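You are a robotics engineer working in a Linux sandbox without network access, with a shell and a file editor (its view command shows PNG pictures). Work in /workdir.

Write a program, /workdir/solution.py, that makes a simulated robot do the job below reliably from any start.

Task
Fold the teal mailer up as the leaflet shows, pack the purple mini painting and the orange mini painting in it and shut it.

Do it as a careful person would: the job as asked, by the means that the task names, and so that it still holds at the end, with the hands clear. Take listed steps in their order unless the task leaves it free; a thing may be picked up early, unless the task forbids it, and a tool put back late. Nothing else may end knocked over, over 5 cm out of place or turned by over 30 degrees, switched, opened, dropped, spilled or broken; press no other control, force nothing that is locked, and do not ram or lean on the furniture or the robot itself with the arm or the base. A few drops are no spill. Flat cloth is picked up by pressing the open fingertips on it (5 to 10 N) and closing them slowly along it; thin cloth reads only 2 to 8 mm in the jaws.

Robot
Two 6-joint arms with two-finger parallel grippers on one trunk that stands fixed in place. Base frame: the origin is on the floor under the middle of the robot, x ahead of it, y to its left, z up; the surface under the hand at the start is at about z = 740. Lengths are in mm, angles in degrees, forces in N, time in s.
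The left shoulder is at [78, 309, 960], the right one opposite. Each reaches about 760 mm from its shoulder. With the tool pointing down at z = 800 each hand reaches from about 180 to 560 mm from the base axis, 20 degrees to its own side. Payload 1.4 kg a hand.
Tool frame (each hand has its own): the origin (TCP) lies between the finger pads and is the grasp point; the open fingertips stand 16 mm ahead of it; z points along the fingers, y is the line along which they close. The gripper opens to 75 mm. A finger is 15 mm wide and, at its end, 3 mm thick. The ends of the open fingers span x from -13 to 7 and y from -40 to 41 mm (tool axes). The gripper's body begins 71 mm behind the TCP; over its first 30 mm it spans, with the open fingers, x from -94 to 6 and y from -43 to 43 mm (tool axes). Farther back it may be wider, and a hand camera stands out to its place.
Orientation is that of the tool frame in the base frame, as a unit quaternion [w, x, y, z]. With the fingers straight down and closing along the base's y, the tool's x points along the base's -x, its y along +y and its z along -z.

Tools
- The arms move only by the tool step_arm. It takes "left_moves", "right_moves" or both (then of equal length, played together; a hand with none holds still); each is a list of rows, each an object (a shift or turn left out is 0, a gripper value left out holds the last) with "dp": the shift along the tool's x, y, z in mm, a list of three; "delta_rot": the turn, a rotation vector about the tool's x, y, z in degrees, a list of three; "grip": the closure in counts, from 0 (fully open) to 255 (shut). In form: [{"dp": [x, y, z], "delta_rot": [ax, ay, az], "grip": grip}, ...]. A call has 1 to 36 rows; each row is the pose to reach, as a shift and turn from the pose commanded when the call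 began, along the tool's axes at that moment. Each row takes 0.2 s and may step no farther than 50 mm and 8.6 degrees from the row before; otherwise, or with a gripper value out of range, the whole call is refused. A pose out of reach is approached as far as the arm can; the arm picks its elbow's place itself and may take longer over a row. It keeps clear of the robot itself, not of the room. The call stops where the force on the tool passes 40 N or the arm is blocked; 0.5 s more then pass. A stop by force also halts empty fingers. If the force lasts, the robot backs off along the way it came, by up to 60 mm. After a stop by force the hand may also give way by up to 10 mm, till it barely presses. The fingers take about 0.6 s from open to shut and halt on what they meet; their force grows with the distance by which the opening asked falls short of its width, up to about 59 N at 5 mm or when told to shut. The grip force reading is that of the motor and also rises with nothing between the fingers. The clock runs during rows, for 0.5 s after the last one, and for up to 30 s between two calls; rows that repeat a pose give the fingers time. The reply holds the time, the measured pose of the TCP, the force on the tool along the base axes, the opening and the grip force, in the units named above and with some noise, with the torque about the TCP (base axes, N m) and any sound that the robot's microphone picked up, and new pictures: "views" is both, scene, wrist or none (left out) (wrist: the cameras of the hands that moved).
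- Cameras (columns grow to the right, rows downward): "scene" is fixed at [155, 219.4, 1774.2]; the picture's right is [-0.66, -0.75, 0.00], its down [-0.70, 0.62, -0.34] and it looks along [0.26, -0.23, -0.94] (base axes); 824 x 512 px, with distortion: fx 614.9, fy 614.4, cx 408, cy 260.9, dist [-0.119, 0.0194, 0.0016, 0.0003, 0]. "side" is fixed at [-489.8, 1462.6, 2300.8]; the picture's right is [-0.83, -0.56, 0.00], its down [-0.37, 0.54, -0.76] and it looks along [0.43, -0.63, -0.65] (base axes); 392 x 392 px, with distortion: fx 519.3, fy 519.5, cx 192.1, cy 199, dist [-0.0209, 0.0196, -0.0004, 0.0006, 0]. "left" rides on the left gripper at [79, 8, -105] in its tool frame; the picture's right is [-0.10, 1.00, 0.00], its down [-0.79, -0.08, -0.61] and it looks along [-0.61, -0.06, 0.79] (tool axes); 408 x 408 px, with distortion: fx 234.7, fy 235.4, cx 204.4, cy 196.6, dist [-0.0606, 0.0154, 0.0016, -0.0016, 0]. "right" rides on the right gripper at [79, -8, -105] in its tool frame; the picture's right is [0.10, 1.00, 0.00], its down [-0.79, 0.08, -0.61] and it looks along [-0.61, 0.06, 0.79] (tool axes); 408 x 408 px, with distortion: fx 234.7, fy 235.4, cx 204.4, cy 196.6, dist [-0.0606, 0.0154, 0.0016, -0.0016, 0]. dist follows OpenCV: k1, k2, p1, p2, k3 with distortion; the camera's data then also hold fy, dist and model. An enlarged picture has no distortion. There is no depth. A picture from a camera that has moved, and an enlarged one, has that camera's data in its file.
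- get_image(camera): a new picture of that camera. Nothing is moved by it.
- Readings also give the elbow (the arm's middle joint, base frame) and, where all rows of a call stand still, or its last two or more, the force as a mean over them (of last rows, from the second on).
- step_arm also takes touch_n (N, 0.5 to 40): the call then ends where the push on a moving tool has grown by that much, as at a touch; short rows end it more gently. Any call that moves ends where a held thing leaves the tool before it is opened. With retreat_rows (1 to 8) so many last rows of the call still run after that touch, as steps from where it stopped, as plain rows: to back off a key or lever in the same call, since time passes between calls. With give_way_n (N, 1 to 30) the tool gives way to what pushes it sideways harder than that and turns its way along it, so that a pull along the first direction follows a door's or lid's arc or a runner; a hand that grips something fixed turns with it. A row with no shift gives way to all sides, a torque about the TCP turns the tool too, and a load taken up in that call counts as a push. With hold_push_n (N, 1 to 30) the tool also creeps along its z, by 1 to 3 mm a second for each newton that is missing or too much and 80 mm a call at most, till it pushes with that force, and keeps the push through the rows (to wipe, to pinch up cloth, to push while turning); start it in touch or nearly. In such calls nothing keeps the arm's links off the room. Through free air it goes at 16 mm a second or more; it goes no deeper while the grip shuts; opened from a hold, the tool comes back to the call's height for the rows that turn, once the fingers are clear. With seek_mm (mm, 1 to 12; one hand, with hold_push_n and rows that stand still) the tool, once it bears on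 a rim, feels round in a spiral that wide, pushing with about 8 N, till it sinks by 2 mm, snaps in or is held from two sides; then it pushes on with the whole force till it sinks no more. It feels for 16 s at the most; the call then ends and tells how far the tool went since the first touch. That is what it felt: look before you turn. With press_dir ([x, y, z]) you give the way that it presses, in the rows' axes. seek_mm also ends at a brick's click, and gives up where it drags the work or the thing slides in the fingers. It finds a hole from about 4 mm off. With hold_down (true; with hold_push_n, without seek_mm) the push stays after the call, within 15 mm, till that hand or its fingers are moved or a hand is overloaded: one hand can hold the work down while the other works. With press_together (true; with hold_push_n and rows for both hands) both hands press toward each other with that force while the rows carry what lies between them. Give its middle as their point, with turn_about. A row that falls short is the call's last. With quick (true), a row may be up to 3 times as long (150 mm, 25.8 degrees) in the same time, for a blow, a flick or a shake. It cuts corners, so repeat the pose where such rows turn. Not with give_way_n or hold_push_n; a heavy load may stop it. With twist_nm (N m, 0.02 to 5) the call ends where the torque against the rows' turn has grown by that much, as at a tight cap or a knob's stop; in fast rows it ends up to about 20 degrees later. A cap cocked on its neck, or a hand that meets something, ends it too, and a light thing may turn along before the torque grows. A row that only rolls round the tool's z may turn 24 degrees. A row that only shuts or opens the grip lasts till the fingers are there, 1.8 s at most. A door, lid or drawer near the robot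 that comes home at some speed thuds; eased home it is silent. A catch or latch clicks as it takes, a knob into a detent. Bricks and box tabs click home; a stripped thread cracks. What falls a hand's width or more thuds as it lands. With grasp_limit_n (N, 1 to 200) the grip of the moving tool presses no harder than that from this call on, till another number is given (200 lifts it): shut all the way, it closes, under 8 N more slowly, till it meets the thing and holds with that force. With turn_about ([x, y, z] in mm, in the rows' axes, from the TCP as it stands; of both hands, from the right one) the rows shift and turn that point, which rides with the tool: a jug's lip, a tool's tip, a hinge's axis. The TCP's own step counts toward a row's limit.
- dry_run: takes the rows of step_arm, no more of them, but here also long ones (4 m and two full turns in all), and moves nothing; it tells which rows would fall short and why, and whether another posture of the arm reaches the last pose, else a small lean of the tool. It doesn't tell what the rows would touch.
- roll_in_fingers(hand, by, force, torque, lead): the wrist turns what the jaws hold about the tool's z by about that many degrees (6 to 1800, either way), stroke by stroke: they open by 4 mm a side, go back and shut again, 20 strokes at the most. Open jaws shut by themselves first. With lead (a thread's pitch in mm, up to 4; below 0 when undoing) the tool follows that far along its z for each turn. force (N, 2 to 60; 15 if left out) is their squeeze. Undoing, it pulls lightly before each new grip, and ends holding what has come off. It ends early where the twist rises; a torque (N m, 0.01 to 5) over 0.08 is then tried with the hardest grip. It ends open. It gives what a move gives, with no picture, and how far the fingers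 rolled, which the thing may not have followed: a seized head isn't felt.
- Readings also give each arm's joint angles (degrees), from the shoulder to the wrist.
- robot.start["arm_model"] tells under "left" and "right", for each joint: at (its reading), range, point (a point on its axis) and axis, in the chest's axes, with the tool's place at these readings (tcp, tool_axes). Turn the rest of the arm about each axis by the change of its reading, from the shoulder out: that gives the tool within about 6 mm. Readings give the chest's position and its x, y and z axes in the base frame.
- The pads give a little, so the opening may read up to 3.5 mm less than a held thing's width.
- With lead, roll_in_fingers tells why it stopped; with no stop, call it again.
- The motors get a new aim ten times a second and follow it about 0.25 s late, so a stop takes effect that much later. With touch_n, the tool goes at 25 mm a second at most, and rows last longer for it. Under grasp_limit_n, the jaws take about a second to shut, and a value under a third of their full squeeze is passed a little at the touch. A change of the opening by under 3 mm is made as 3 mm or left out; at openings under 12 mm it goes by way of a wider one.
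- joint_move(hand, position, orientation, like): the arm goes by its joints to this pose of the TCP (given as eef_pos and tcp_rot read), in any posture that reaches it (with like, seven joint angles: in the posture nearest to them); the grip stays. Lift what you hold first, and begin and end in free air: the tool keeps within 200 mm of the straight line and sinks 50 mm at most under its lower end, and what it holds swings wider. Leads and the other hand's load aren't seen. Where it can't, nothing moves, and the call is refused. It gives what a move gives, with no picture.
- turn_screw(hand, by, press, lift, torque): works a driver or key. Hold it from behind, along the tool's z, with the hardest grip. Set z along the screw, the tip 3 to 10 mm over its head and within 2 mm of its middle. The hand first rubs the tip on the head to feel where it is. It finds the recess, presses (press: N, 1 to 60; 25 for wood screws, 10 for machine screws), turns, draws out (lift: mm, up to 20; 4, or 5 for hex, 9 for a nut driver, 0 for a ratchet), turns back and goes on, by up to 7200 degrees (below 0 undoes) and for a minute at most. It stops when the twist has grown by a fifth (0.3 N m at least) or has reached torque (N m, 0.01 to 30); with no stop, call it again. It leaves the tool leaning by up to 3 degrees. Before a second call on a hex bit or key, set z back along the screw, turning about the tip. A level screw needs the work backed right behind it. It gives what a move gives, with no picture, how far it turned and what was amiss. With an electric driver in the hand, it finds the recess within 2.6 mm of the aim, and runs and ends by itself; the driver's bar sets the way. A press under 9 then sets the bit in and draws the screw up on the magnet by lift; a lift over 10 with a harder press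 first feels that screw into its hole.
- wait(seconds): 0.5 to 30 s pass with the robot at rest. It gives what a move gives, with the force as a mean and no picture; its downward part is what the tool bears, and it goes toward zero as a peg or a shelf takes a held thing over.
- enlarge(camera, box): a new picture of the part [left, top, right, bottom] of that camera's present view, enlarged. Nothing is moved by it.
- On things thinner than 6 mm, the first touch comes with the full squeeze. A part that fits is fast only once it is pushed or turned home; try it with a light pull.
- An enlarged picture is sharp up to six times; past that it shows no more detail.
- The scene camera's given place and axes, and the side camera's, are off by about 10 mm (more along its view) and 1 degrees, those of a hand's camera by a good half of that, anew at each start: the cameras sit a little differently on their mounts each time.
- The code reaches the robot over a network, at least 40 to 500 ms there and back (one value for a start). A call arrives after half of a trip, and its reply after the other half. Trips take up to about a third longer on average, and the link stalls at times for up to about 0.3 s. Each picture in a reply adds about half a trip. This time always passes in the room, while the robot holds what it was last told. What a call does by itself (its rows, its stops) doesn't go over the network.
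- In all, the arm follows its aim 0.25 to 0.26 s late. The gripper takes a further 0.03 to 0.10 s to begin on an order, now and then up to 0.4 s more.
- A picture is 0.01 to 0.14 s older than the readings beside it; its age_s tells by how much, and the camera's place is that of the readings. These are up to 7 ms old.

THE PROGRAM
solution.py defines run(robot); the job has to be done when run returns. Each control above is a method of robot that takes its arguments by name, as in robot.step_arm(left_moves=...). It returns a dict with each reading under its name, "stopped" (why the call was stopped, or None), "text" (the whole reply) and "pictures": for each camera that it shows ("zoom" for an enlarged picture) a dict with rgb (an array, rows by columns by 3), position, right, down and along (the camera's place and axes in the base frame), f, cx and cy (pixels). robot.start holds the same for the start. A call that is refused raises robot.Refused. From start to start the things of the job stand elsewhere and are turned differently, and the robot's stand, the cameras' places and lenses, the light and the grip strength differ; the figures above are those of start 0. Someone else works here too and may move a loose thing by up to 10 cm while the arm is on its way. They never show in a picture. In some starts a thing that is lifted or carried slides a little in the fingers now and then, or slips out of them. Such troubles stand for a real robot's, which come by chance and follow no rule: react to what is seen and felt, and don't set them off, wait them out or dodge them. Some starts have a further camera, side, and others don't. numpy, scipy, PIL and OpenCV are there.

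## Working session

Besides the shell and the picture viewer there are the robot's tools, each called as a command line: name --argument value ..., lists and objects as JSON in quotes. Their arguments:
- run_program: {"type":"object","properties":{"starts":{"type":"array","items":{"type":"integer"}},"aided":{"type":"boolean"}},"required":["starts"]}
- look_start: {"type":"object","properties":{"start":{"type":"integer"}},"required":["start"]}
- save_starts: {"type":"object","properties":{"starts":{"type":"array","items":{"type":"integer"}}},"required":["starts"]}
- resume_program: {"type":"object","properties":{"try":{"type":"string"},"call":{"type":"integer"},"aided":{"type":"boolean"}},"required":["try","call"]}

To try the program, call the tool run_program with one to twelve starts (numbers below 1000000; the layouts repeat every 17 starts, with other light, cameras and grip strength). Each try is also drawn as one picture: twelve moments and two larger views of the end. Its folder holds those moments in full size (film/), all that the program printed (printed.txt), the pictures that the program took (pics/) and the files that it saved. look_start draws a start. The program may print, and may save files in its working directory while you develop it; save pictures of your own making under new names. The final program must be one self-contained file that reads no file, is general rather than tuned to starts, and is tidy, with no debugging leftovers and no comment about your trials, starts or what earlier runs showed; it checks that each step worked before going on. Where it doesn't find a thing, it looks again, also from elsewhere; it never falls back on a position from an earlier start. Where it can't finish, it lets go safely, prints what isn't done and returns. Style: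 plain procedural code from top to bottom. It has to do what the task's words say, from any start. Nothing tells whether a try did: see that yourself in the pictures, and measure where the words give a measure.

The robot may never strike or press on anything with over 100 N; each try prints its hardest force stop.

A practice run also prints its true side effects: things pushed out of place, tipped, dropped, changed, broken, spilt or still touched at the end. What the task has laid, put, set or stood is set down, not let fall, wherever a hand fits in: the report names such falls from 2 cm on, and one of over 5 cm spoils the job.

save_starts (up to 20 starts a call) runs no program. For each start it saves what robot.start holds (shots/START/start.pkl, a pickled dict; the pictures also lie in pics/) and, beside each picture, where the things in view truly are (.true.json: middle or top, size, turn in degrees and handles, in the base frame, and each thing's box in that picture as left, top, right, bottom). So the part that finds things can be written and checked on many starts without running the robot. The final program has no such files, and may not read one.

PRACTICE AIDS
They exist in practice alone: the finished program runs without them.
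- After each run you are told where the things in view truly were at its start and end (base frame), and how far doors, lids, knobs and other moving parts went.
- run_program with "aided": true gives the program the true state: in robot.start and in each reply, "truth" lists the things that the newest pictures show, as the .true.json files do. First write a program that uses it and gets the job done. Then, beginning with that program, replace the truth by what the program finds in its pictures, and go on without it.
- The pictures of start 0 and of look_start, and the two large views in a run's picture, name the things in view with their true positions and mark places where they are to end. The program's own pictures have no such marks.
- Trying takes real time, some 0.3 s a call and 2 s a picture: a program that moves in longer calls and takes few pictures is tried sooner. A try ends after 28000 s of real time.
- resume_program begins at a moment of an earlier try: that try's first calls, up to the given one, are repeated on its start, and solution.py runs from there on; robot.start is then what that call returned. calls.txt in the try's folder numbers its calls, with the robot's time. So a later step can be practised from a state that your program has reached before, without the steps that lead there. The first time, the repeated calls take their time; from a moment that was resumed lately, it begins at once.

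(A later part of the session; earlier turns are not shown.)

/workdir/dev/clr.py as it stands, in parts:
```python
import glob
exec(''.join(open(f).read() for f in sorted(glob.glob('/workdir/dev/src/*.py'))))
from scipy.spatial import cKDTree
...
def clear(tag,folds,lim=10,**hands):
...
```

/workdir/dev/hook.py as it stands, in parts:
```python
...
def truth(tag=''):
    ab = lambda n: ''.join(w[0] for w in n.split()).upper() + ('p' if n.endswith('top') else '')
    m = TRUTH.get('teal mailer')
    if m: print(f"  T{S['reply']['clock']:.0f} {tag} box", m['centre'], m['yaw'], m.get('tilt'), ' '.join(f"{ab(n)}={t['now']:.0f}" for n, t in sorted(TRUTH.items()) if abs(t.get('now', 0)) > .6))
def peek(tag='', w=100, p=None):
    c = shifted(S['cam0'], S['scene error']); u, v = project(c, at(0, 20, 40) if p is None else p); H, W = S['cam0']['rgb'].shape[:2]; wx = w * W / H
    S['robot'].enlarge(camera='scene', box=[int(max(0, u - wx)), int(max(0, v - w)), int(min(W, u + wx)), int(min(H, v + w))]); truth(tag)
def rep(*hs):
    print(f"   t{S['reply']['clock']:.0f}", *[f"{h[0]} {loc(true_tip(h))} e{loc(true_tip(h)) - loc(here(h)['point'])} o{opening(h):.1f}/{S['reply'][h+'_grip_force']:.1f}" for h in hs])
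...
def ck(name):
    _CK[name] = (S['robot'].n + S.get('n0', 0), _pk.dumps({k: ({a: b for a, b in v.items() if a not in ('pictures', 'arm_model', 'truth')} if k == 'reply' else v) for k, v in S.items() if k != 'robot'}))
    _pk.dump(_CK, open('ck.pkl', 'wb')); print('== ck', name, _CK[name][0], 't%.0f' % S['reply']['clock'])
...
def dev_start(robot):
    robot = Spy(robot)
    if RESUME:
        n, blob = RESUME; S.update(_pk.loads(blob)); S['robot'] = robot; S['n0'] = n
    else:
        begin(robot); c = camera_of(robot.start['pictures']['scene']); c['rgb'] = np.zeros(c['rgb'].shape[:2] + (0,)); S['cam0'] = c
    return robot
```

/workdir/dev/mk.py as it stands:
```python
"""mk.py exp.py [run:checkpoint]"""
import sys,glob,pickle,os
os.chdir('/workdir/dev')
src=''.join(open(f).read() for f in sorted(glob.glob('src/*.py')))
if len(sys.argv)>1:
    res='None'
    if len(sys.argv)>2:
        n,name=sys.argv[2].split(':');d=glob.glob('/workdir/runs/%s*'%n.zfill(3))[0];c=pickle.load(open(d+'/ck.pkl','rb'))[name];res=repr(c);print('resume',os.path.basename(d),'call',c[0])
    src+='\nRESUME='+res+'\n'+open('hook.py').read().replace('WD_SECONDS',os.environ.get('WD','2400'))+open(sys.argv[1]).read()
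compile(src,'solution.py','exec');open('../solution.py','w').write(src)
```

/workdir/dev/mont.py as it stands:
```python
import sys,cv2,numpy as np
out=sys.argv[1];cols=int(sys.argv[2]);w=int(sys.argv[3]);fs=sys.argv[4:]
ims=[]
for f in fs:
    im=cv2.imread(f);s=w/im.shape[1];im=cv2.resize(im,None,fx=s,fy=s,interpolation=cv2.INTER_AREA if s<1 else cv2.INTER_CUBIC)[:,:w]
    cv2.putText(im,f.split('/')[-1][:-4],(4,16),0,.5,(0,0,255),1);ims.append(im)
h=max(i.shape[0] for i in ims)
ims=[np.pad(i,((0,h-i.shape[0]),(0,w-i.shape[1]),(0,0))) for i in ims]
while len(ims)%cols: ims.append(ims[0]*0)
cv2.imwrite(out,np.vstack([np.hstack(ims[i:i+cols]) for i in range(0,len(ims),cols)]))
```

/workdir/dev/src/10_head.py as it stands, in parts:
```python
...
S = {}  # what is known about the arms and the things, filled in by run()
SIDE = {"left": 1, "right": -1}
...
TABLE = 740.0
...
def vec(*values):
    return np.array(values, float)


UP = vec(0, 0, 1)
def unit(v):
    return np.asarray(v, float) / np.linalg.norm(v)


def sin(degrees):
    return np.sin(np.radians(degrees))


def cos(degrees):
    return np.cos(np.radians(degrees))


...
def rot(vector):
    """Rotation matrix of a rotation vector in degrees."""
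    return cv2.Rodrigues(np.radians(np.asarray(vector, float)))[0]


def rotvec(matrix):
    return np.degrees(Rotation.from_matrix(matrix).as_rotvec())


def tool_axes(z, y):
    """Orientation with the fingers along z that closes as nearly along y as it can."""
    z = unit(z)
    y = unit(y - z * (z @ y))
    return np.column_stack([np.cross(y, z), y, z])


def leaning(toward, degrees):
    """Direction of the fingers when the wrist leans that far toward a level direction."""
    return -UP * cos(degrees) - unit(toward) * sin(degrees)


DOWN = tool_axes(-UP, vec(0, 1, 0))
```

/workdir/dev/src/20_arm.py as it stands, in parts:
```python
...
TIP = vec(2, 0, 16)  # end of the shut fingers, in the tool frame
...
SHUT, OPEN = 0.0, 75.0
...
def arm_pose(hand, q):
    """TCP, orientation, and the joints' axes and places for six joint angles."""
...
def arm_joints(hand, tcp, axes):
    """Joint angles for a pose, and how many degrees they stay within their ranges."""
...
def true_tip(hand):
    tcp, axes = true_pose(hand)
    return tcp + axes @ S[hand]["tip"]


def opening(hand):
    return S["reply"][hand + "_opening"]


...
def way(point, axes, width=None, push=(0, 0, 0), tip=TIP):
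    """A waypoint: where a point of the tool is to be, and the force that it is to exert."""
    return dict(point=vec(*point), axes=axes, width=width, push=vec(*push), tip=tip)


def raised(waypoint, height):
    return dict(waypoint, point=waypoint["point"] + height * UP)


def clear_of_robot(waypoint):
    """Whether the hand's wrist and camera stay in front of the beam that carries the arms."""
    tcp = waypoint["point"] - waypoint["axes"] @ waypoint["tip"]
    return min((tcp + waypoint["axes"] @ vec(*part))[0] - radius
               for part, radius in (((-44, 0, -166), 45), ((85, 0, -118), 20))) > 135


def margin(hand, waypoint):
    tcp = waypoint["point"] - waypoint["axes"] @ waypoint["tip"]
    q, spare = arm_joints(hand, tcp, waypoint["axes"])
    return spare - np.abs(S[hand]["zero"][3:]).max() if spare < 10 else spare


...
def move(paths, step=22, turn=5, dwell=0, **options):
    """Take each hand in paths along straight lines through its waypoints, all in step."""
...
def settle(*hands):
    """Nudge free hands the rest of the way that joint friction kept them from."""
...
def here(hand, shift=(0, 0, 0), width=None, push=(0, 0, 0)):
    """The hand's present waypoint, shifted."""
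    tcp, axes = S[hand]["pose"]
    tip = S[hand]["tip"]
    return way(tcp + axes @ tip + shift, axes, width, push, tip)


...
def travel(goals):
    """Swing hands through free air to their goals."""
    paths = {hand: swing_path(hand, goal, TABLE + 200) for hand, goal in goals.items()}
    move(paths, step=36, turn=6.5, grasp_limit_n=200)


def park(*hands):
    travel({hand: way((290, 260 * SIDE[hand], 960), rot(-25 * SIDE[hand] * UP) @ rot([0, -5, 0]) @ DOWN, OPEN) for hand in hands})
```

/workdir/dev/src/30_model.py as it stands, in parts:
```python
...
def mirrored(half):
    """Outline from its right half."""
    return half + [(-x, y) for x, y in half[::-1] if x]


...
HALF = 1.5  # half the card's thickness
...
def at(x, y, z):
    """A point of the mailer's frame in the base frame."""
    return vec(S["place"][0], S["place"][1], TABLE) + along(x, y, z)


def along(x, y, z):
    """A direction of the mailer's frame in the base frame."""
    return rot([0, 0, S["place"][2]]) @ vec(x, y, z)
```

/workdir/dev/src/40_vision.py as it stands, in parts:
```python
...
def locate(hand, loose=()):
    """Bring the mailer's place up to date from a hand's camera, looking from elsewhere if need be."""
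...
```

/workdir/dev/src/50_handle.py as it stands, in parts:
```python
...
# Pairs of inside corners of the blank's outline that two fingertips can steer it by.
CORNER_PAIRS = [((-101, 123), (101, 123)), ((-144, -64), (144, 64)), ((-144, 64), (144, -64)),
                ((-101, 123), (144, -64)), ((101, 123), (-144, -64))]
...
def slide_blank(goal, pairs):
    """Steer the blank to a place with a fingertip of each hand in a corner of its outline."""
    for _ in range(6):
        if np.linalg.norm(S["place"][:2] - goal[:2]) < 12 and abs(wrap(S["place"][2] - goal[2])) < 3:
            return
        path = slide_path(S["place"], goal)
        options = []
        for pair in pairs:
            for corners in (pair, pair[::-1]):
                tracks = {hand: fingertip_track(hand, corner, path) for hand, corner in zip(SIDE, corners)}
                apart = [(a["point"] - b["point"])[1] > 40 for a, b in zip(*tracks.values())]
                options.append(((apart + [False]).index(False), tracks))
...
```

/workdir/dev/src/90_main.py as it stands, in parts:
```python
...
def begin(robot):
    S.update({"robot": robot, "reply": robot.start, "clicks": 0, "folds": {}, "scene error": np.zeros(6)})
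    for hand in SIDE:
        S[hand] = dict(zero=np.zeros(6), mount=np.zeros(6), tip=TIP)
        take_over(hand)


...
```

```bash
cd /workdir/dev/src; sed -i 's/(-101, 123)/(-97, 122)/g; s/(101, 123)/(97, 122)/g; s/if np.linalg.norm(S\["place"\]\[:2\] - goal\[:2\]) < 12 and abs(wrap(S\["place"\]\[2\] - goal\[2\])) < 3:/if (abs(wrap(S["place"] - goal)) < (9, 18, 3)).all() and np.linalg.norm(S["place"][:2] - goal[:2]) < 30:/' 50_handle.py
cat > 60_fold.py <<'E'
# ---------------------------------------------------------------- folding
#
# Every move below is written for the right hand on the mailer's right side;
# for the left hand it is mirrored.

def sided(hand, x, y, z):
    """A direction of the mailer's frame, mirrored for the left hand."""
    return along(-SIDE[hand] * x, y, z)


def pose(hand, point, bearing, lean, roll, width=SHUT, push=(0, 0, 0), tip=TIP):
    """A waypoint whose wrist leans toward a bearing (0 is outward, 90 toward the lid).

    At roll 0 the hand's camera is on the upper side, at -90 on the side of lesser bearings.
    """
    toward = sided(hand, cos(bearing), sin(bearing), 0)
    axes = tool_axes(leaning(toward, lean), np.cross(UP, toward)) @ rot(-SIDE[hand] * roll * UP)
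    return way(at(0, 0, 0) + sided(hand, *point), axes, width, sided(hand, *push), tip)


def wait(seconds):
    S["reply"] = S["robot"].wait(seconds=seconds)


def backed(waypoint, distance):
    """The waypoint drawn back along the fingers, without its push."""
    return dict(waypoint, point=waypoint["point"] - distance * waypoint["axes"][:, 2], push=np.zeros(3))


def go_home(hand):
    """Rise, and swing to where the hand's camera sees the whole mailer from the side."""
    move({hand: [here(hand, max(0, TABLE + 110 - here(hand)["point"][2]) * UP)]}, step=30)
    travel({hand: pose(hand, (175, -45, 165), -15, 15, 180 - 25)})


def pinch_up(hand, crease, edge, outward, angle, sense, tilt, gap=4.0, hold=4):
    """Start a fold on a flat panel and leave it standing off the table.

    One fingertip goes on the table at the panel's edge, the other into the groove of its crease;
    the hand then rolls about the groove. sense is 1 if the tool's y is to point outward.
    """
    width = np.linalg.norm(vec(*edge) - vec(*crease))
    span = min(OPEN, width + 12)
    sense *= -SIDE[hand]

    def grip(turn, jaws, press, height=0.0):
        line = unit(sided(hand, *(vec(*edge) - vec(*crease)), 0))
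        hinge = np.cross(sided(hand, *outward, 0), UP)
        axes = tool_axes(-UP, sense * line) @ rot([0, tilt, 0])
        middle = at(0, 0, HALF + height) + sided(hand, *crease, 0) + line * (width + gap - span / 2)
        return way(middle, rot(hinge * turn) @ axes, jaws, -press * UP, vec(2 + np.clip(tilt / 4, -4, 4), 0, 16))

    travel({hand: grip(-6, span, 0, 55)})
    locate(hand)
    move({hand: [grip(-6, span, 0, 10)]})
    settle(hand)
    move({hand: [grip(-6, span, 8.5)]}, step=3)
    move({hand: [grip(-6 + 8 * part, span + (width - 4.5 - span) * part, 12) for part in np.linspace(.2, 1, 5)]}, turn=.9)
    tip = S[hand]["tip"] - (0, sense * (opening(hand) / 2 + HALF), 0)
    groove = S[hand]["pose"][0] + S[hand]["pose"][1] @ tip

    def rolled(turn, jaws=None, press=12):
        return dict(grip(turn, jaws, press), point=groove, tip=tip)

    move({hand: [rolled(3, width - 9)]}, grasp_limit_n=8)
    caught = opening(hand) > width - 7
    turns = [turn for turn in range(6, angle + 1, 2) if margin(hand, rolled(turn)) > 2]
    if caught:
        move({hand: [rolled(turn) for turn in turns]}, turn=2)
        wait(hold)
        caught = opening(hand) > width - 7
        move({hand: [rolled(.45 * turns[-1])]}, turn=3)
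    DBG('pinch', hand)
    move({hand: [here(hand, width=width + 6, push=-12 * UP), here(hand, push=-UP)]}, grasp_limit_n=200)
    move({hand: [backed(here(hand), 45)]}, step=10)
    return .4 * turns[-1] if caught else 0


def hold_down(hand, waypoint, force):
    """Pin the card to the table with the shut fingers."""
    travel({hand: raised(backed(waypoint, 30), 50)})
    move({hand: [raised(waypoint, 10)]})
    settle(hand)
    move({hand: [dict(waypoint, push=-force * UP)]}, step=3)


def let_up(hand):
    move({hand: [here(hand, push=-UP), here(hand, 8 * UP)]}, step=4)
    move({hand: [raised(backed(here(hand), 50), 20)]})


def behind(crease, outward, angle, radius, slide, force):
    """Point behind a panel that stands at an angle about a level crease, and a push on the panel there."""
    outward = vec(*outward, 0)
    up_panel = outward * cos(angle) + UP * sin(angle)
    normal = outward * sin(angle) - UP * cos(angle)
    point = vec(*crease, HALF) + radius * up_panel + 5 * normal + slide * abs(np.cross(outward, UP))
    return point, -force * normal


def raise_back_wall():
    rest = pinch_up("right", (80, 56.5), (95, 116.5), (0, 1), 52, -1, 12, gap=2.5, hold=6)
    S["folds"]["back"] = rest
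    go_home("right")
    locate("right", ["back"])
    DBG('back')


def push_back_wall():
    holds = [pose("left", (45, -33, 3), bearing, 52, 90) for bearing in (-30, -22, -15, -8)]
    hold_down("left", next((w for w in holds if clear_of_robot(w)), holds[-1]), 18)

    def pusher(angle):
        point, push = behind((0, 56.5), (0, 1), angle, 52, 68, np.interp(angle, (30, 60, 140), (1, 2.5, 4.5)))
        return pose("right", point, np.interp(angle, (30, 70), (5, 18)), np.interp(angle, (100, 140), (56, 45)), -90, push=push)

    entry = pose("right", (150, 128, 7), 5, 56, -90)
    travel({"right": raised(backed(entry, 20), 70)})
    move({"right": [entry]})
    settle("right")
    DBG('entry', 'right')
    move({"right": [pose("right", (105, 126, 7), 5, 56, -90), pose("right", (70, 120, 12), 5, 56, -90, push=(-2, 0, 1))]}, step=6)
    DBG('in', 'right')
    for part in ((35, 60), (70, 100), (110, 130), (136, 146)):
        move({"right": [pusher(angle) for angle in range(part[0], part[1] + 1, 5)]}, step=6)
        DBG('arc', 'right')
    wait(8)
    DBG('held')
    move({"right": [dict(pusher(angle), push=np.zeros(3)) for angle in range(135, 69, -5)]}, step=8)
    move({"right": [backed(here("right", along(0, 10, 0)), 90)]})
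    let_up("left")
    S["folds"]["back"] = 82
    DBG('rest')


E
cat >> ../hook.py <<'E'
def DBG(tag, *hs):
    if hs: rep(*hs)
    peek(tag)
E
cat > ../x2.py <<'E'
def run(robot):
    dev_start(robot)
    go_home('left');locate('left');print(S['place'])
    raise_back_wall();print(S['place'],S['folds']);ck('backpinch')
    push_back_wall()
    go_home('left');go_home('right')
    for h in SIDE: locate(h,['back','lid']);print(S['place'],S['folds'])
    ck('back')
E
cd ..; cat > fake.py <<'E'
"""run step code without physics: reports IK limits"""
from clr import *
import clr,sys
class Fake:
    def step_arm(s,**k):
        r=dict(S['reply'],text='',stopped=None)
        for h in SIDE:
            if h+'_moves' in k:
                p,R=S[h]['command'];q=Rotation.from_matrix(R).as_quat();r[h+'_eef_pos']=p;r[h+'_tcp_rot']=[q[3],*q[:3]]
                pr=np.zeros(3);rr=np.eye(3)
                for row in k[h+'_moves']:
                    if 'grip' in row: r[h+'_opening']=max(75*(1-row['grip']/255),s.stop)
                    d=np.linalg.norm(vec(*row['dp'])-pr);a=np.linalg.norm(rotvec(rr.T@rot(row['delta_rot'])));pr=vec(*row['dp']);rr=rot(row['delta_rot'])
                    if d>50 or a>8.6: print('  ROW too long',h,round(d),round(a,1),s.where())
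        return r
    def where(s):
        f=sys._getframe();o=[]
        while f: o.append('%s:%d'%(f.f_code.co_name,f.f_lineno));f=f.f_back
        return [x for x in o if not x.startswith(('where','step_arm','send','move','<','ma'))][:2]
    def wait(s,seconds): return S['reply']
    stop=58
    start={h+k:v for h in SIDE for k,v in(('_eef_pos',[300,280*SIDE[h],950]),('_tcp_rot',[0,0,1,0]),('_opening',75))}
clr.locate=lambda *a,**k:None;clr.settle=lambda *a:None;clr.DBG=lambda *a:None
_ma=clr.motor_aim;LOW={}
def ma(h,tcp,axes,push,tip):
    q=_ma(h,tcp,axes,push,tip);m=min(arm_joints(h,tcp,axes)[1],arm_joints(h,*arm_pose(h,q)[:2])[1]+2)
    k=(h,*S['robot'].where())
    if m<3 and m<LOW.get(k,(9,))[0]: LOW[k]=(round(m),q.round())
    return q
clr.motor_aim=ma
def trial(f,places=((300,20,-90),(350,20,-90),(430,30,-90))):
    for p in places:
        begin(Fake());S['place']=vec(*p);S['table']=dict(near=p[0]-135,far=p[0]+300,right=-450);LOW.clear()
        try: f()
        except Trouble as e: print(p,'TROUBLE',e,__import__('traceback').format_exc().split('\n')[-5:-3])
        print(p,LOW)
E
cat > d5.py <<'E'
from fake import *
trial(lambda:(go_home('left'),raise_back_wall(),push_back_wall(),go_home('left'),go_home('right')))
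E
python3 d5.py
```

```text
(300, 20, -90) TROUBLE the left arm can't reach a waypoint ['  File "<string>", line 949, in hold_down', '  File "<string>", line 293, in travel']
(300, 20, -90) {}
(350, 20, -90) TROUBLE the right arm can't reach a waypoint ['  File "<string>", line 921, in pinch_up', '  File "<string>", line 293, in travel']
(350, 20, -90) {}
(430, 30, -90) TROUBLE the right arm can't reach a waypoint ['  File "<string>", line 921, in pinch_up', '  File "<string>", line 293, in travel']
(430, 30, -90) {}
```

```bash
cd /workdir/dev; cat > d6.py <<'E'
from fake import *
begin(Fake())
def Q(h,w): q,m=arm_joints(h,w['point']-w['axes']@w['tip'],w['axes']);return q,round(m)
for xc in (300,350,430):
    S['place']=vec(xc,20,-90);print(xc)
    for b in (-30,-15): w=pose("left", (45, -33, 3), b, 52, 90);print(' hold',b,Q('left',w),Q('left',raised(backed(w,30),50)),clear_of_robot(w))
    line=unit(along(15,60,0))
    for t in (12,-12,-20):
        R=rot(along(-6,0,0))@tool_axes(-UP,-line)@rot([0,t,0]);print(' pinch',t,R[:,2]*10,[Q('right',way(at(87,86,z),R)) for z in (0,55)])
    print(' home',Q('right',pose('right', (175, -45, 165), -15, 15, 180 - 25)))
E
python3 d6.py
```

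```text
300
 hold -30 (array([-55.,  52.,  81., -95.,  -4.,  93.]), -7) (array([-54.,   9.,  90., -61.,  -5.,  94.]), -5) False
 hold -15 (array([-41.,  48.,  80., -85., -26., 113.]), 3) (array([-36.,   5.,  87., -46., -30., 117.]), -2) True
 pinch 12 [ -2.  -2. -10.] [(array([ 41.,  66., -32.,  70.,  -3., -35.]), 18), (array([ 41.,  61., -35.,  78.,  -3., -35.]), 10)]
 pinch -12 [ -1.   2. -10.] [(array([ 35.,  46.,   3.,  37.,  11., -40.]), 51), (array([ 35.,  40.,  -1.,  47.,  11., -40.]), 41)]
 pinch -20 [-0.  3. -9.] [(array([ 32.,  41.,  11.,  27.,  17., -41.]), 61), (array([ 32.,  35.,   8.,  37.,  17., -41.]), 51)]
 home (array([ 39., -12.,  38.,  52.,   9., -60.]), 36)
350
 hold -30 (array([-43.,  46.,  74., -80., -14., 101.]), 8) (array([-40.,  11.,  82., -53., -15., 102.]), 3) True
 hold -15 (array([-32.,  41.,  71., -65., -33., 120.]), -2) (array([-27.,  10.,  76., -36., -36., 125.]), -7) True
 pinch 12 [ -2.  -2. -10.] [(array([ 37.,  88., -76.,  92.,  -4., -39.]), -6), (array([ 37.,  82., -76.,  98.,  -4., -39.]), -10)]
 pinch -12 [ -1.   2. -10.] [(array([ 31.,  54., -14.,  46.,  12., -44.]), 42), (array([ 31.,  49., -18.,  55.,  12., -44.]), 33)]
 pinch -20 [-0.  3. -9.] [(array([ 29.,  49.,  -4.,  36.,  17., -45.]), 52), (array([ 29.,  43.,  -7.,  45.,  17., -45.]), 43)]
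 home (array([ 33.,  -3.,  30.,  51.,  10., -66.]), 37)
430
 hold -30 (array([-31.,  42.,  59., -59., -23., 109.]), 9) (array([-28.,  18.,  66., -41., -25., 111.]), 7) True
 hold -15 (array([-23.,  40.,  54., -42., -38., 128.]), -10) (array([-19.,  19.,  58., -23., -41., 132.]), -14) True
 pinch 12 [ -2.  -2. -10.] [(array([ 32.,  88., -76.,  91.,  -5., -44.]), -68), (array([ 32.,  83., -76.,  97.,  -5., -44.]), -73)]
 pinch -12 [ -1.   2. -10.] [(array([ 27.,  79., -63.,  71.,  12., -48.]), 2), (array([ 27.,  79., -76.,  84.,  12., -48.]), -6)]
 pinch -20 [-0.  3. -9.] [(array([ 24.,  67., -39.,  55.,  18., -49.]), 25), (array([ 24.,  64., -45.,  64.,  18., -49.]), 17)]
 home (array([ 25.,  13.,  13.,  54.,  11., -74.]), 34)
```

```bash
cd /workdir/dev; python3 - <<'E'
import re
def sub(f,a,b,n=1):
    s=open(f).read();assert a in s,a;open(f,'w').write(s.replace(a,b) if n==0 else s.replace(a,b,n))
f='src/60_fold.py'
sub(f,'rot([0, tilt, 0])','rot([0, -tilt, 0])')
sub(f,'52, -1, 12, gap','52, -1, 20, gap')
sub(f,'''    holds = [pose("left", (45, -33, 3), bearing, 52, 90) for bearing in (-30, -22, -15, -8)]
    hold_down("left", next((w for w in holds if clear_of_robot(w)), holds[-1]), 18)''','''    hold_down("left", first_fit("left", [pose("left", (x, -33, 3), bearing, 52, roll) for bearing in (-30, -22, -15, -8)
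                                         for x in (45, 25) for roll in (90, 105, 120)]), 18)''')
sub(f,'''def hold_down(''','''def first_fit(hand, options):
    """The first waypoint that the arm reaches with ease, else the one that it reaches best."""
    def ease(waypoint):
        return min(margin(hand, waypoint), margin(hand, raised(waypoint, 30)), 5 if clear_of_robot(waypoint) else -20)

    return max(options, key=ease)


def hold_down(''')
sub(f,'raised(backed(waypoint, 30), 50)','raised(waypoint, 45)')
sub(f,'''    move({hand: [here(hand, push=-UP), here(hand, 8 * UP)]}, step=4)
    move({hand: [raised(backed(here(hand), 50), 20)]})''','''    move({hand: [here(hand, push=-UP), here(hand, 8 * UP)]}, step=4)
    move({hand: [here(hand, 37 * UP)]})''')
E
cat > sub.py <<'E'
def sub(f,a,b,n=1):
    f='/workdir/dev/src/'+{'h':'10_head','a':'20_arm','m':'30_model','v':'40_vision','p':'50_handle','f':'60_fold','l':'70_lid','j':'90_main'}.get(f,f)+'.py'
    s=open(f).read();assert a in s,a;open(f,'w').write(s.replace(a,b) if n==0 else s.replace(a,b,n))
def between(f,a,b,new):
    f='/workdir/dev/src/'+{'h':'10_head','a':'20_arm','m':'30_model','v':'40_vision','p':'50_handle','f':'60_fold','l':'70_lid','j':'90_main'}.get(f,f)+'.py'
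    s=open(f).read();i=s.index(a);j=s.index(b,i+1) if b else len(s);open(f,'w').write(s[:i]+new+s[j:])
E
python3 d5.py
```

```text
(300, 20, -90) {}
(350, 20, -90) {('right', 'go_home:900', 'trial:34'): (2, array([  6.,  68., -49.,  87.,  54., -21.]))}
(430, 30, -90) TROUBLE the right arm can't reach a waypoint ['  File "<string>", line 994, in push_back_wall', '  File "<string>", line 293, in travel']
(430, 30, -90) {}
```

```bash
cd /workdir/dev; python3 - <<'E'
from sub import *
sub('f','travel({"right": raised(backed(entry, 20), 70)})','travel({"right": raised(entry, 80)})')
sub('f','''    move({"right": [backed(here("right", along(0, 10, 0)), 90)]})''','''    move({"right": [here("right", along(90, 0, 20))]})''')
E
cat > d5.py <<'E'
from fake import *
trial(lambda:(go_home('left'),raise_back_wall(),push_back_wall(),go_home('left'),go_home('right')),((290,20,-90),(350,20,-90),(385,30,-90)))
E
python3 d5.py; python3 mk.py x2.py 29:placed
```

```text
(290, 20, -90) {}
(350, 20, -90) {}
(385, 30, -90) TROUBLE the right arm can't reach a waypoint ['                                                                                     ~~~~~~~^^^^^^^^^', '  File "<string>", line 900, in go_home']
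(385, 30, -90) {}
resume 029_start11 call 137
```

resume_program --try "029_start11" --call 137 --aided true

```text
start 11: the program crashed; ended at 234 s after 25 calls; force stops 0; side effects: gift box is still touched; picture: runs/030_start11/film.png
truly, at the start (base frame, mm): teal mailer middle [405.0, 61.0, 741.0], turned -70.0 degrees; purple mini painting middle [314.0, -186.0, 749.0], turned -115.0 degrees; teal mailer inside top [409.0, 62.0, 743.0], turned -70.0 degrees; orange mini painting middle [477.0, -279.0, 749.0], turned 2.0 degrees; teal mailer left front ear middle [285.0, 134.0, 741.0], turned to -0.0 degrees (shut 90.0, open 0.0); teal mailer front wall middle [323.0, 30.0, 741.0], turned to 0.0 degrees (shut 90.0, open 0.0); teal mailer left outer wall middle [363.0, 173.0, 741.0], turned to -0.0 degrees (shut 90.0, open 0.0); teal mailer left wall top middle [351.0, 206.0, 741.0], turned to 0.0 degrees (shut 90.0, open 0.0); teal mailer right front ear middle [362.0, -72.0, 741.0], turned to -0.0 degrees (shut 90.0, open 0.0); teal mailer left inner wall middle [339.0, 238.0, 741.0], turned to 0.0 degrees (shut 90.0, open 0.0); teal mailer right inner wall middle [471.0, -117.0, 741.0], turned to 0.0 degrees (shut 90.0, open 0.0); teal mailer left back ear middle [448.0, 194.0, 741.0], turned to 0.0 degrees (shut 90.0, open 0.0); teal mailer right wall top middle [459.0, -84.0, 741.0], turned to 0.0 degrees (shut 90.0, open 0.0); teal mailer back wall middle [488.0, 91.0, 741.0], turned to -0.0 degrees (shut 90.0, open 0.0); teal mailer right outer wall middle [447.0, -52.0, 741.0], turned to -0.0 degrees (shut 90.0, open 0.0); teal mailer right back ear middle [524.0, -12.0, 741.0], turned to 0.0 degrees (shut 90.0, open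 0.0)
truly, at the end (base frame, mm): teal mailer middle [344.0, 23.0, 741.0], turned -92.0 degrees; purple mini painting middle [278.0, -337.0, 749.0], turned 179.0 degrees; teal mailer inside top [348.0, 23.0, 743.0], turned -92.0 degrees; orange mini painting middle [498.0, -341.0, 749.0], turned -1.0 degrees; teal mailer left front ear middle [261.0, 135.0, 742.0], turned to 0.0 degrees (shut 90.0, open 0.0); teal mailer front wall middle [257.0, 25.0, 742.0], turned to 0.0 degrees (shut 90.0, open 0.0); teal mailer left outer wall middle [348.0, 143.0, 742.0], turned to 0.0 degrees (shut 90.0, open 0.0); teal mailer left wall top middle [349.0, 178.0, 742.0], turned to 0.0 degrees (shut 90.0, open 0.0); teal mailer left inner wall middle [350.0, 212.0, 742.0], turned to -0.0 degrees (shut 90.0, open 0.0); teal mailer left back ear middle [434.0, 130.0, 742.0], turned to 0.0 degrees (shut 90.0, open 0.0); teal mailer back wall middle [432.0, 20.0, 741.0], turned to -0.0 degrees (shut 90.0, open 0.0); teal mailer right front ear middle [254.0, -84.0, 742.0], turned to 0.0 degrees (shut 90.0, open 0.0); teal mailer right outer wall middle [341.0, -97.0, 742.0], turned to 0.0 degrees (shut 90.0, open 0.0); teal mailer right inner wall middle [339.0, -166.0, 742.0], turned to -0.0 degrees (shut 90.0, open 0.0); teal mailer right wall top middle [340.0, -132.0, 742.0], turned to 0.0 degrees (shut 90.0, open 0.0); teal mailer right back ear middle [428.0, -90.0, 742.0], turned to 0.0 degrees (shut 90.0, open 0.0)
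truly, parts that move: teal mailer left front ear turns from 90 (shut) to 0 (open) degrees: -0 at the start, -0 to -0 on the way, 0 at the end; teal mailer front wall turns from 90 (shut) to 0 (open) degrees: 0 at the start, 0 to 0 on the way, 0 at the end; teal mailer left outer wall turns from 90 (shut) to 0 (open) degrees: -0 at the start, -0 to -0 on the way, 0 at the end; teal mailer left wall top turns from 90 (shut) to 0 (open) degrees: 0 at the start, 0 to 0 on the way, 0 at the end; teal mailer right front ear turns from 90 (shut) to 0 (open) degrees: -0 at the start, -0 to -0 on the way, 0 at the end; teal mailer left inner wall turns from 90 (shut) to 0 (open) degrees: 0 at the start, 0 to 0 on the way, -0 at the end; teal mailer right inner wall turns from 90 (shut) to 0 (open) degrees: 0 at the start, 0 to 0 on the way, -0 at the end; teal mailer left back ear turns from 90 (shut) to 0 (open) degrees: 0 at the start, 0 to 0 on the way, 0 at the end
[352.   26.2 -90.8]
   t217 r [80.8 53.2  4.4] e[ 1.4 -1.   3.9] o53.7/0.0
  T217 pinch box [344.0, 23.0, 742.0] -92.0 0 
  T225 back box [344.0, 23.0, 741.0] -92.0 0 
[352.1  27.5 -90.8] {'back': np.float64(0.586191377539669)}
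== ck backpinch 156 t225
  >> left hand out of reach, approached as far as the arm can: row 4 (row 4: the arm would meet the robot's body; short by 11.0 mm and 2.0 degrees)
Traceback (most recent call last):
  File "solution.py", line 1090, in run
    push_back_wall()
    ~~~~~~~~~~~~~~^^
  File "solution.py", line 986, in push_back_wall
    hold_down("left", first_fit("left", [pose("left", (x, -33, 3), bearing, 52, roll) for bearing in (-30, -22, -15, -8)
    ~~~~~~~~~^^^^^^^^^^^^^^^^^^^^^^^^^^^^^^^^^^^^^^^^^^^^^^^^^^^^^^^^^^^^^^^^^^^^^^^^^^^^^^^^^^^^^^^^^^^^^^^^^^^^^^^^^^^
  File "solution.py", line 960, in hold_down
    move({hand: [dict(waypoint, push=-force * UP)]}, step=3)
    ~~~~^^^^^^^^^^^^^^^^^^^^^^^^^^^^^^^^^^^^^^^^^^^^^^^^^^^^
  File "solution.py", line 245, in move
    send({hand: own + own[-1:] * dwell for hand, own in rows.items()}, **options)
    ~~~~^^^^^^^^^^^^^^^^^^^^^^^^^^^^^^^^^^^^^^^^^^^^^^^^^^^^^^^^^^^^^^^^^^^^^^^^^
  File "solution.py", line 222, in send
    raise Trouble("a move was cut short: %s" % (reply["stopped"] or "out of reach"))
<run_path>.Trouble: a move was cut short: out of reach
```

```bash
cd /workdir; ls runs/030_start11/pics | tail; python3 dev/mont.py pics/m.png 3 560 $(ls runs/030_start11/pics/*_right.png | head -2 | tail -1) runs/030_start11/pics/*zoom.png
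```

```text
168_left.json
168_left.png
170_right.json
170_right.png
179_zoom.json
179_zoom.png
185_right.json
185_right.png
186_zoom.json
186_zoom.png
```

View /workdir/pics/m.png

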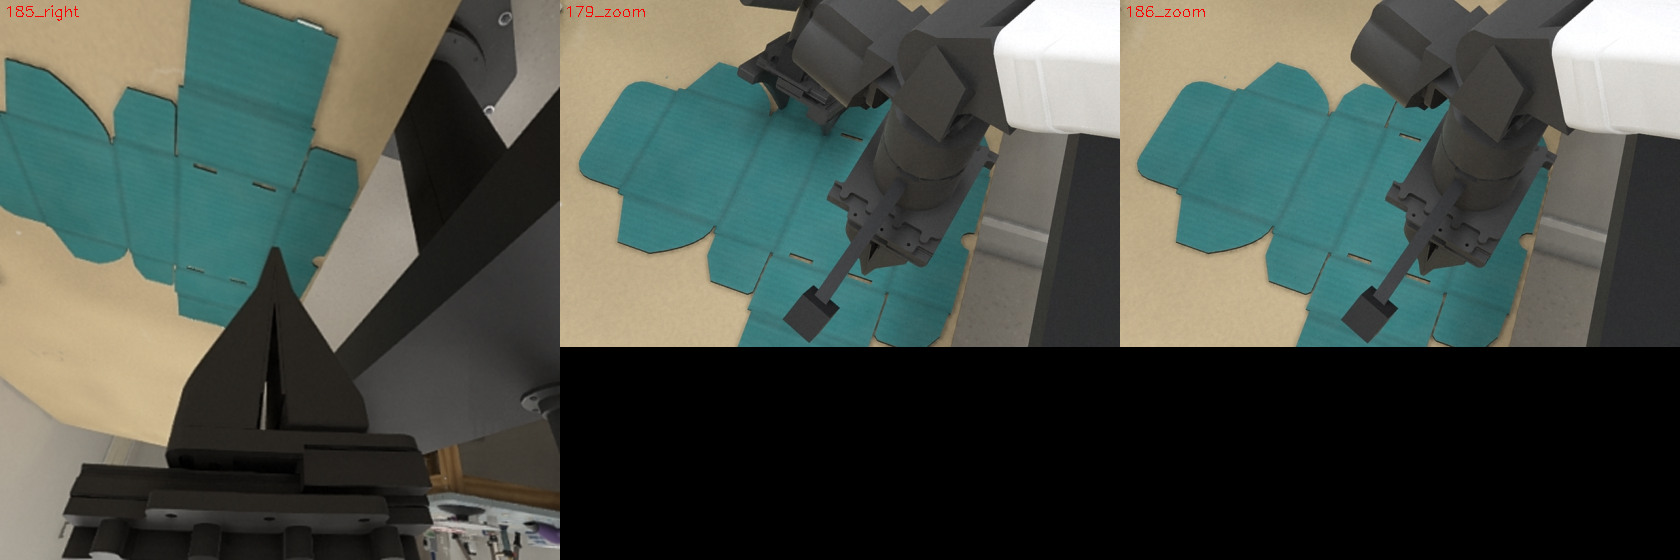

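```bash
cd /workdir/dev; cat >> hook.py <<'E'
def tipzoom(h, tip, w=34, tag=''):
    s = SIDE[h]; d = vec(*tip) - vec(79, 8 * s, -105)
    rt = vec(-.1 * s, 1, 0); dn = vec(-.79, -.08 * s, -.61); al = vec(-.61, -.06 * s, .79)
    u = 204 + 235 * d @ rt / (d @ al); v = 197 + 235 * d @ dn / (d @ al)
    S['robot'].enlarge(camera=h, box=[int(max(0,u - w)), int(max(0,v - w)), int(min(408,u + w)), int(min(408,v + w))]); rep(h)
    if tag: truth(tag)
def dry(h, p, R):
    p0, R0 = S[h]['command']
    return S['robot'].dry_run(**{h + '_moves': [dict(dp=(R0.T @ (p - p0)).tolist(), delta_rot=rotvec(R0.T @ R).tolist())]})['text']
E
cat > x3.py <<'E'
def run(robot):
    dev_start(robot)
    go_home('right')
    global move
    m0=move
    def move(p,**k):
        m0(p,**k)
        if 'right' in p and true_tip('right')[2]<TABLE+14: tipzoom('right',(2,0,16),90)
    pinch_up("right", (80, 56.5), (95, 116.5), (0, 1), 52, -1, 20, gap=2.5, hold=6)
    move=m0
    park('left','right')
    rng=np.random.default_rng(0);L=[]
    travel({'left':way((330,150,800),DOWN,0)})
    while len(L)<250:
        p=vec(rng.uniform(170,330),rng.uniform(0,200),rng.uniform(700,800));a=rng.uniform(0,360)
        R=rot(vec(cos(a),sin(a),0)*rng.uniform(0,75))@rot(UP*rng.uniform(-110,110))@DOWN
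        q,m=arm_joints('left',p,R)
        if m<3 or not 70<min((p+R@vec(*x))[0]-r for x,r in(((-44,0,-166),45),((85,0,-118),20)))<190: continue
        t=dry('left',p,R);L.append((p,R,t))
        if len(L)<4: print(t)
    _pk.dump(L,open('dry.pkl','wb'))
E
python3 mk.py x3.py 29:placed
```

```text
resume 029_start11 call 137
```

resume_program --try "029_start11" --call 137

```text
start 11: the program ran to its end; ended at 289 s after 271 calls; force stops 0; side effects: none; picture: runs/031_start11/film.png
truly, at the start (base frame, mm): teal mailer middle [405.0, 61.0, 741.0], turned -70.0 degrees; purple mini painting middle [314.0, -186.0, 749.0], turned -115.0 degrees; teal mailer inside top [409.0, 62.0, 743.0], turned -70.0 degrees; orange mini painting middle [477.0, -279.0, 749.0], turned 2.0 degrees; teal mailer left front ear middle [285.0, 134.0, 741.0], turned to -0.0 degrees (shut 90.0, open 0.0); teal mailer front wall middle [323.0, 30.0, 741.0], turned to 0.0 degrees (shut 90.0, open 0.0); teal mailer left outer wall middle [363.0, 173.0, 741.0], turned to -0.0 degrees (shut 90.0, open 0.0); teal mailer left wall top middle [351.0, 206.0, 741.0], turned to 0.0 degrees (shut 90.0, open 0.0); teal mailer right front ear middle [362.0, -72.0, 741.0], turned to -0.0 degrees (shut 90.0, open 0.0); teal mailer left inner wall middle [339.0, 238.0, 741.0], turned to 0.0 degrees (shut 90.0, open 0.0); teal mailer right inner wall middle [471.0, -117.0, 741.0], turned to 0.0 degrees (shut 90.0, open 0.0); teal mailer left back ear middle [448.0, 194.0, 741.0], turned to 0.0 degrees (shut 90.0, open 0.0); teal mailer right wall top middle [459.0, -84.0, 741.0], turned to 0.0 degrees (shut 90.0, open 0.0); teal mailer back wall middle [488.0,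 91.0, 741.0], turned to -0.0 degrees (shut 90.0, open 0.0); teal mailer right outer wall middle [447.0, -52.0, 741.0], turned to -0.0 degrees (shut 90.0, open 0.0); teal mailer right back ear middle [524.0, -12.0, 741.0], turned to 0.0 degrees (shut 90.0, open 0.0)
truly, at the end (base frame, mm): teal mailer middle [345.0, 23.0, 741.0], turned -92.0 degrees; purple mini painting middle [278.0, -337.0, 749.0], turned 179.0 degrees; teal mailer inside top [349.0, 22.0, 743.0], turned -92.0 degrees; orange mini painting middle [498.0, -341.0, 749.0], turned -1.0 degrees; teal mailer left outer wall middle [348.0, 142.0, 742.0], turned to 0.0 degrees (shut 90.0, open 0.0); teal mailer left wall top middle [349.0, 177.0, 742.0], turned to 0.0 degrees (shut 90.0, open 0.0); teal mailer left front ear middle [261.0, 135.0, 742.0], turned to 0.0 degrees (shut 90.0, open 0.0); teal mailer left inner wall middle [350.0, 212.0, 742.0], turned to -0.0 degrees (shut 90.0, open 0.0); teal mailer left back ear middle [435.0, 130.0, 742.0], turned to 0.0 degrees (shut 90.0, open 0.0); teal mailer front wall middle [257.0, 25.0, 742.0], turned to 0.0 degrees (shut 90.0, open 0.0); teal mailer back wall middle [433.0, 20.0, 741.0], turned to -0.0 degrees (shut 90.0, open 0.0); teal mailer left lid wing middle [522.0, 118.0, 742.0], turned to -0.0 degrees (shut 90.0, open 0.0); teal mailer lid middle [519.0, 17.0, 742.0], turned to 0.0 degrees (shut 90.0, open 0.0); teal mailer right front ear middle [255.0, -85.0, 742.0], turned to 0.0 degrees (shut 90.0, open 0.0); teal mailer right outer wall middle [341.0, -97.0, 742.0], turned to 0.0 degrees (shut 90.0, open 0.0); teal mailer right inner wall middle [339.0, -167.0, 742.0], turned to -0.0 degrees (shut 90.0, open 0.0)
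truly, parts that move: teal mailer left front ear turns from 90 (shut) to 0 (open) degrees: -0 at the start, -0 to -0 on the way, 0 at the end; teal mailer front wall turns from 90 (shut) to 0 (open) degrees: 0 at the start, 0 to 0 on the way, 0 at the end; teal mailer left outer wall turns from 90 (shut) to 0 (open) degrees: -0 at the start, -0 to -0 on the way, 0 at the end; teal mailer left wall top turns from 90 (shut) to 0 (open) degrees: 0 at the start, 0 to 0 on the way, 0 at the end; teal mailer right front ear turns from 90 (shut) to 0 (open) degrees: -0 at the start, -0 to -0 on the way, 0 at the end; teal mailer left inner wall turns from 90 (shut) to 0 (open) degrees: 0 at the start, 0 to 0 on the way, -0 at the end; teal mailer right inner wall turns from 90 (shut) to 0 (open) degrees: 0 at the start, 0 to 0 on the way, -0 at the end; teal mailer left back ear turns from 90 (shut) to 0 (open) degrees: 0 at the start, 0 to 0 on the way, 0 at the end
   t207 r [87.6 80.9 11.5] e[ 1.  -2.2  0. ] o74.2/0.1
   t212 r [86.5 81.5  7.3] e[-0.2 -1.6  5.8] o73.7/0.0
   t216 r [87.7 84.8  5.5] e[1.  1.7 4. ] o57.0/0.0
   t217 r [79.5 54.5  4.4] e[0.1 0.5 3.9] o53.7/0.0
   t217 r [79.5 54.5  4.4] e[0.1 0.5 3.9] o53.7/0.0
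   t221 r [80.1 59.5  4.2] e[0.7 5.5 3.8] o67.8/0.0
every row is in reach
left hand would fall short: row 1 (row 1: the arm would meet the robot's body; short by 55.0 mm and 25.0 degrees; another posture of the arm reaches the last pose)
left hand would fall short: row 1 (row 1: the arm would meet the robot's body; short by 29.0 mm and 8.0 degrees; no clear posture reaches the last pose from here; it does with the tool turned by [-7.0, 13.0, 2.0] degrees about the base axes)
```

```bash
cd /workdir/dev; ls; wc -l src/*; ls ../runs | tail -5; ls ../runs/031_start11 ../runs/031_start11/pics
```

```text
b.sh
cal.py
cal11.pkl
cal2.py
cal3.py
cal8.pkl
chk.py
clr.py
d1.py
d2.py
d3.py
d4.py
d5.py
d6.py
e1.py
e10.py
e2.py
e3.py
e4.py
e5.py
e6.py
e7.py
e8.py
e9.py
fake.py
hand.py
hook.py
kin.py
lib0.py
log0.pkl
mk.py
mont.py
plot.py
pnp.pkl
pnp.py
rect.py
res.py
src
stiff.py
stiff2.py
sub.py
t1.py
t2.py
t_loop.py
top.py
wd.py
x1.py
x2.py
x3.py
   69 src/10_head.py
  230 src/20_arm.py
   82 src/30_model.py
  328 src/40_vision.py
  159 src/50_handle.py
  143 src/60_fold.py
   30 src/90_main.py
 1041 total
027_start8
028_start11
029_start11
030_start11
031_start11
../runs/031_start11:
calls.txt
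dry.pkl
film
film.png
pics
printed.txt
solution.py

../runs/031_start11/pics:
166_left.json
166_left.png
170_right.json
170_right.png
172_zoom.json
172_zoom.png
178_zoom.json
178_zoom.png
180_zoom.json
180_zoom.png
182_zoom.json
182_zoom.png
183_zoom.json
183_zoom.png
186_zoom.json
186_zoom.png
```

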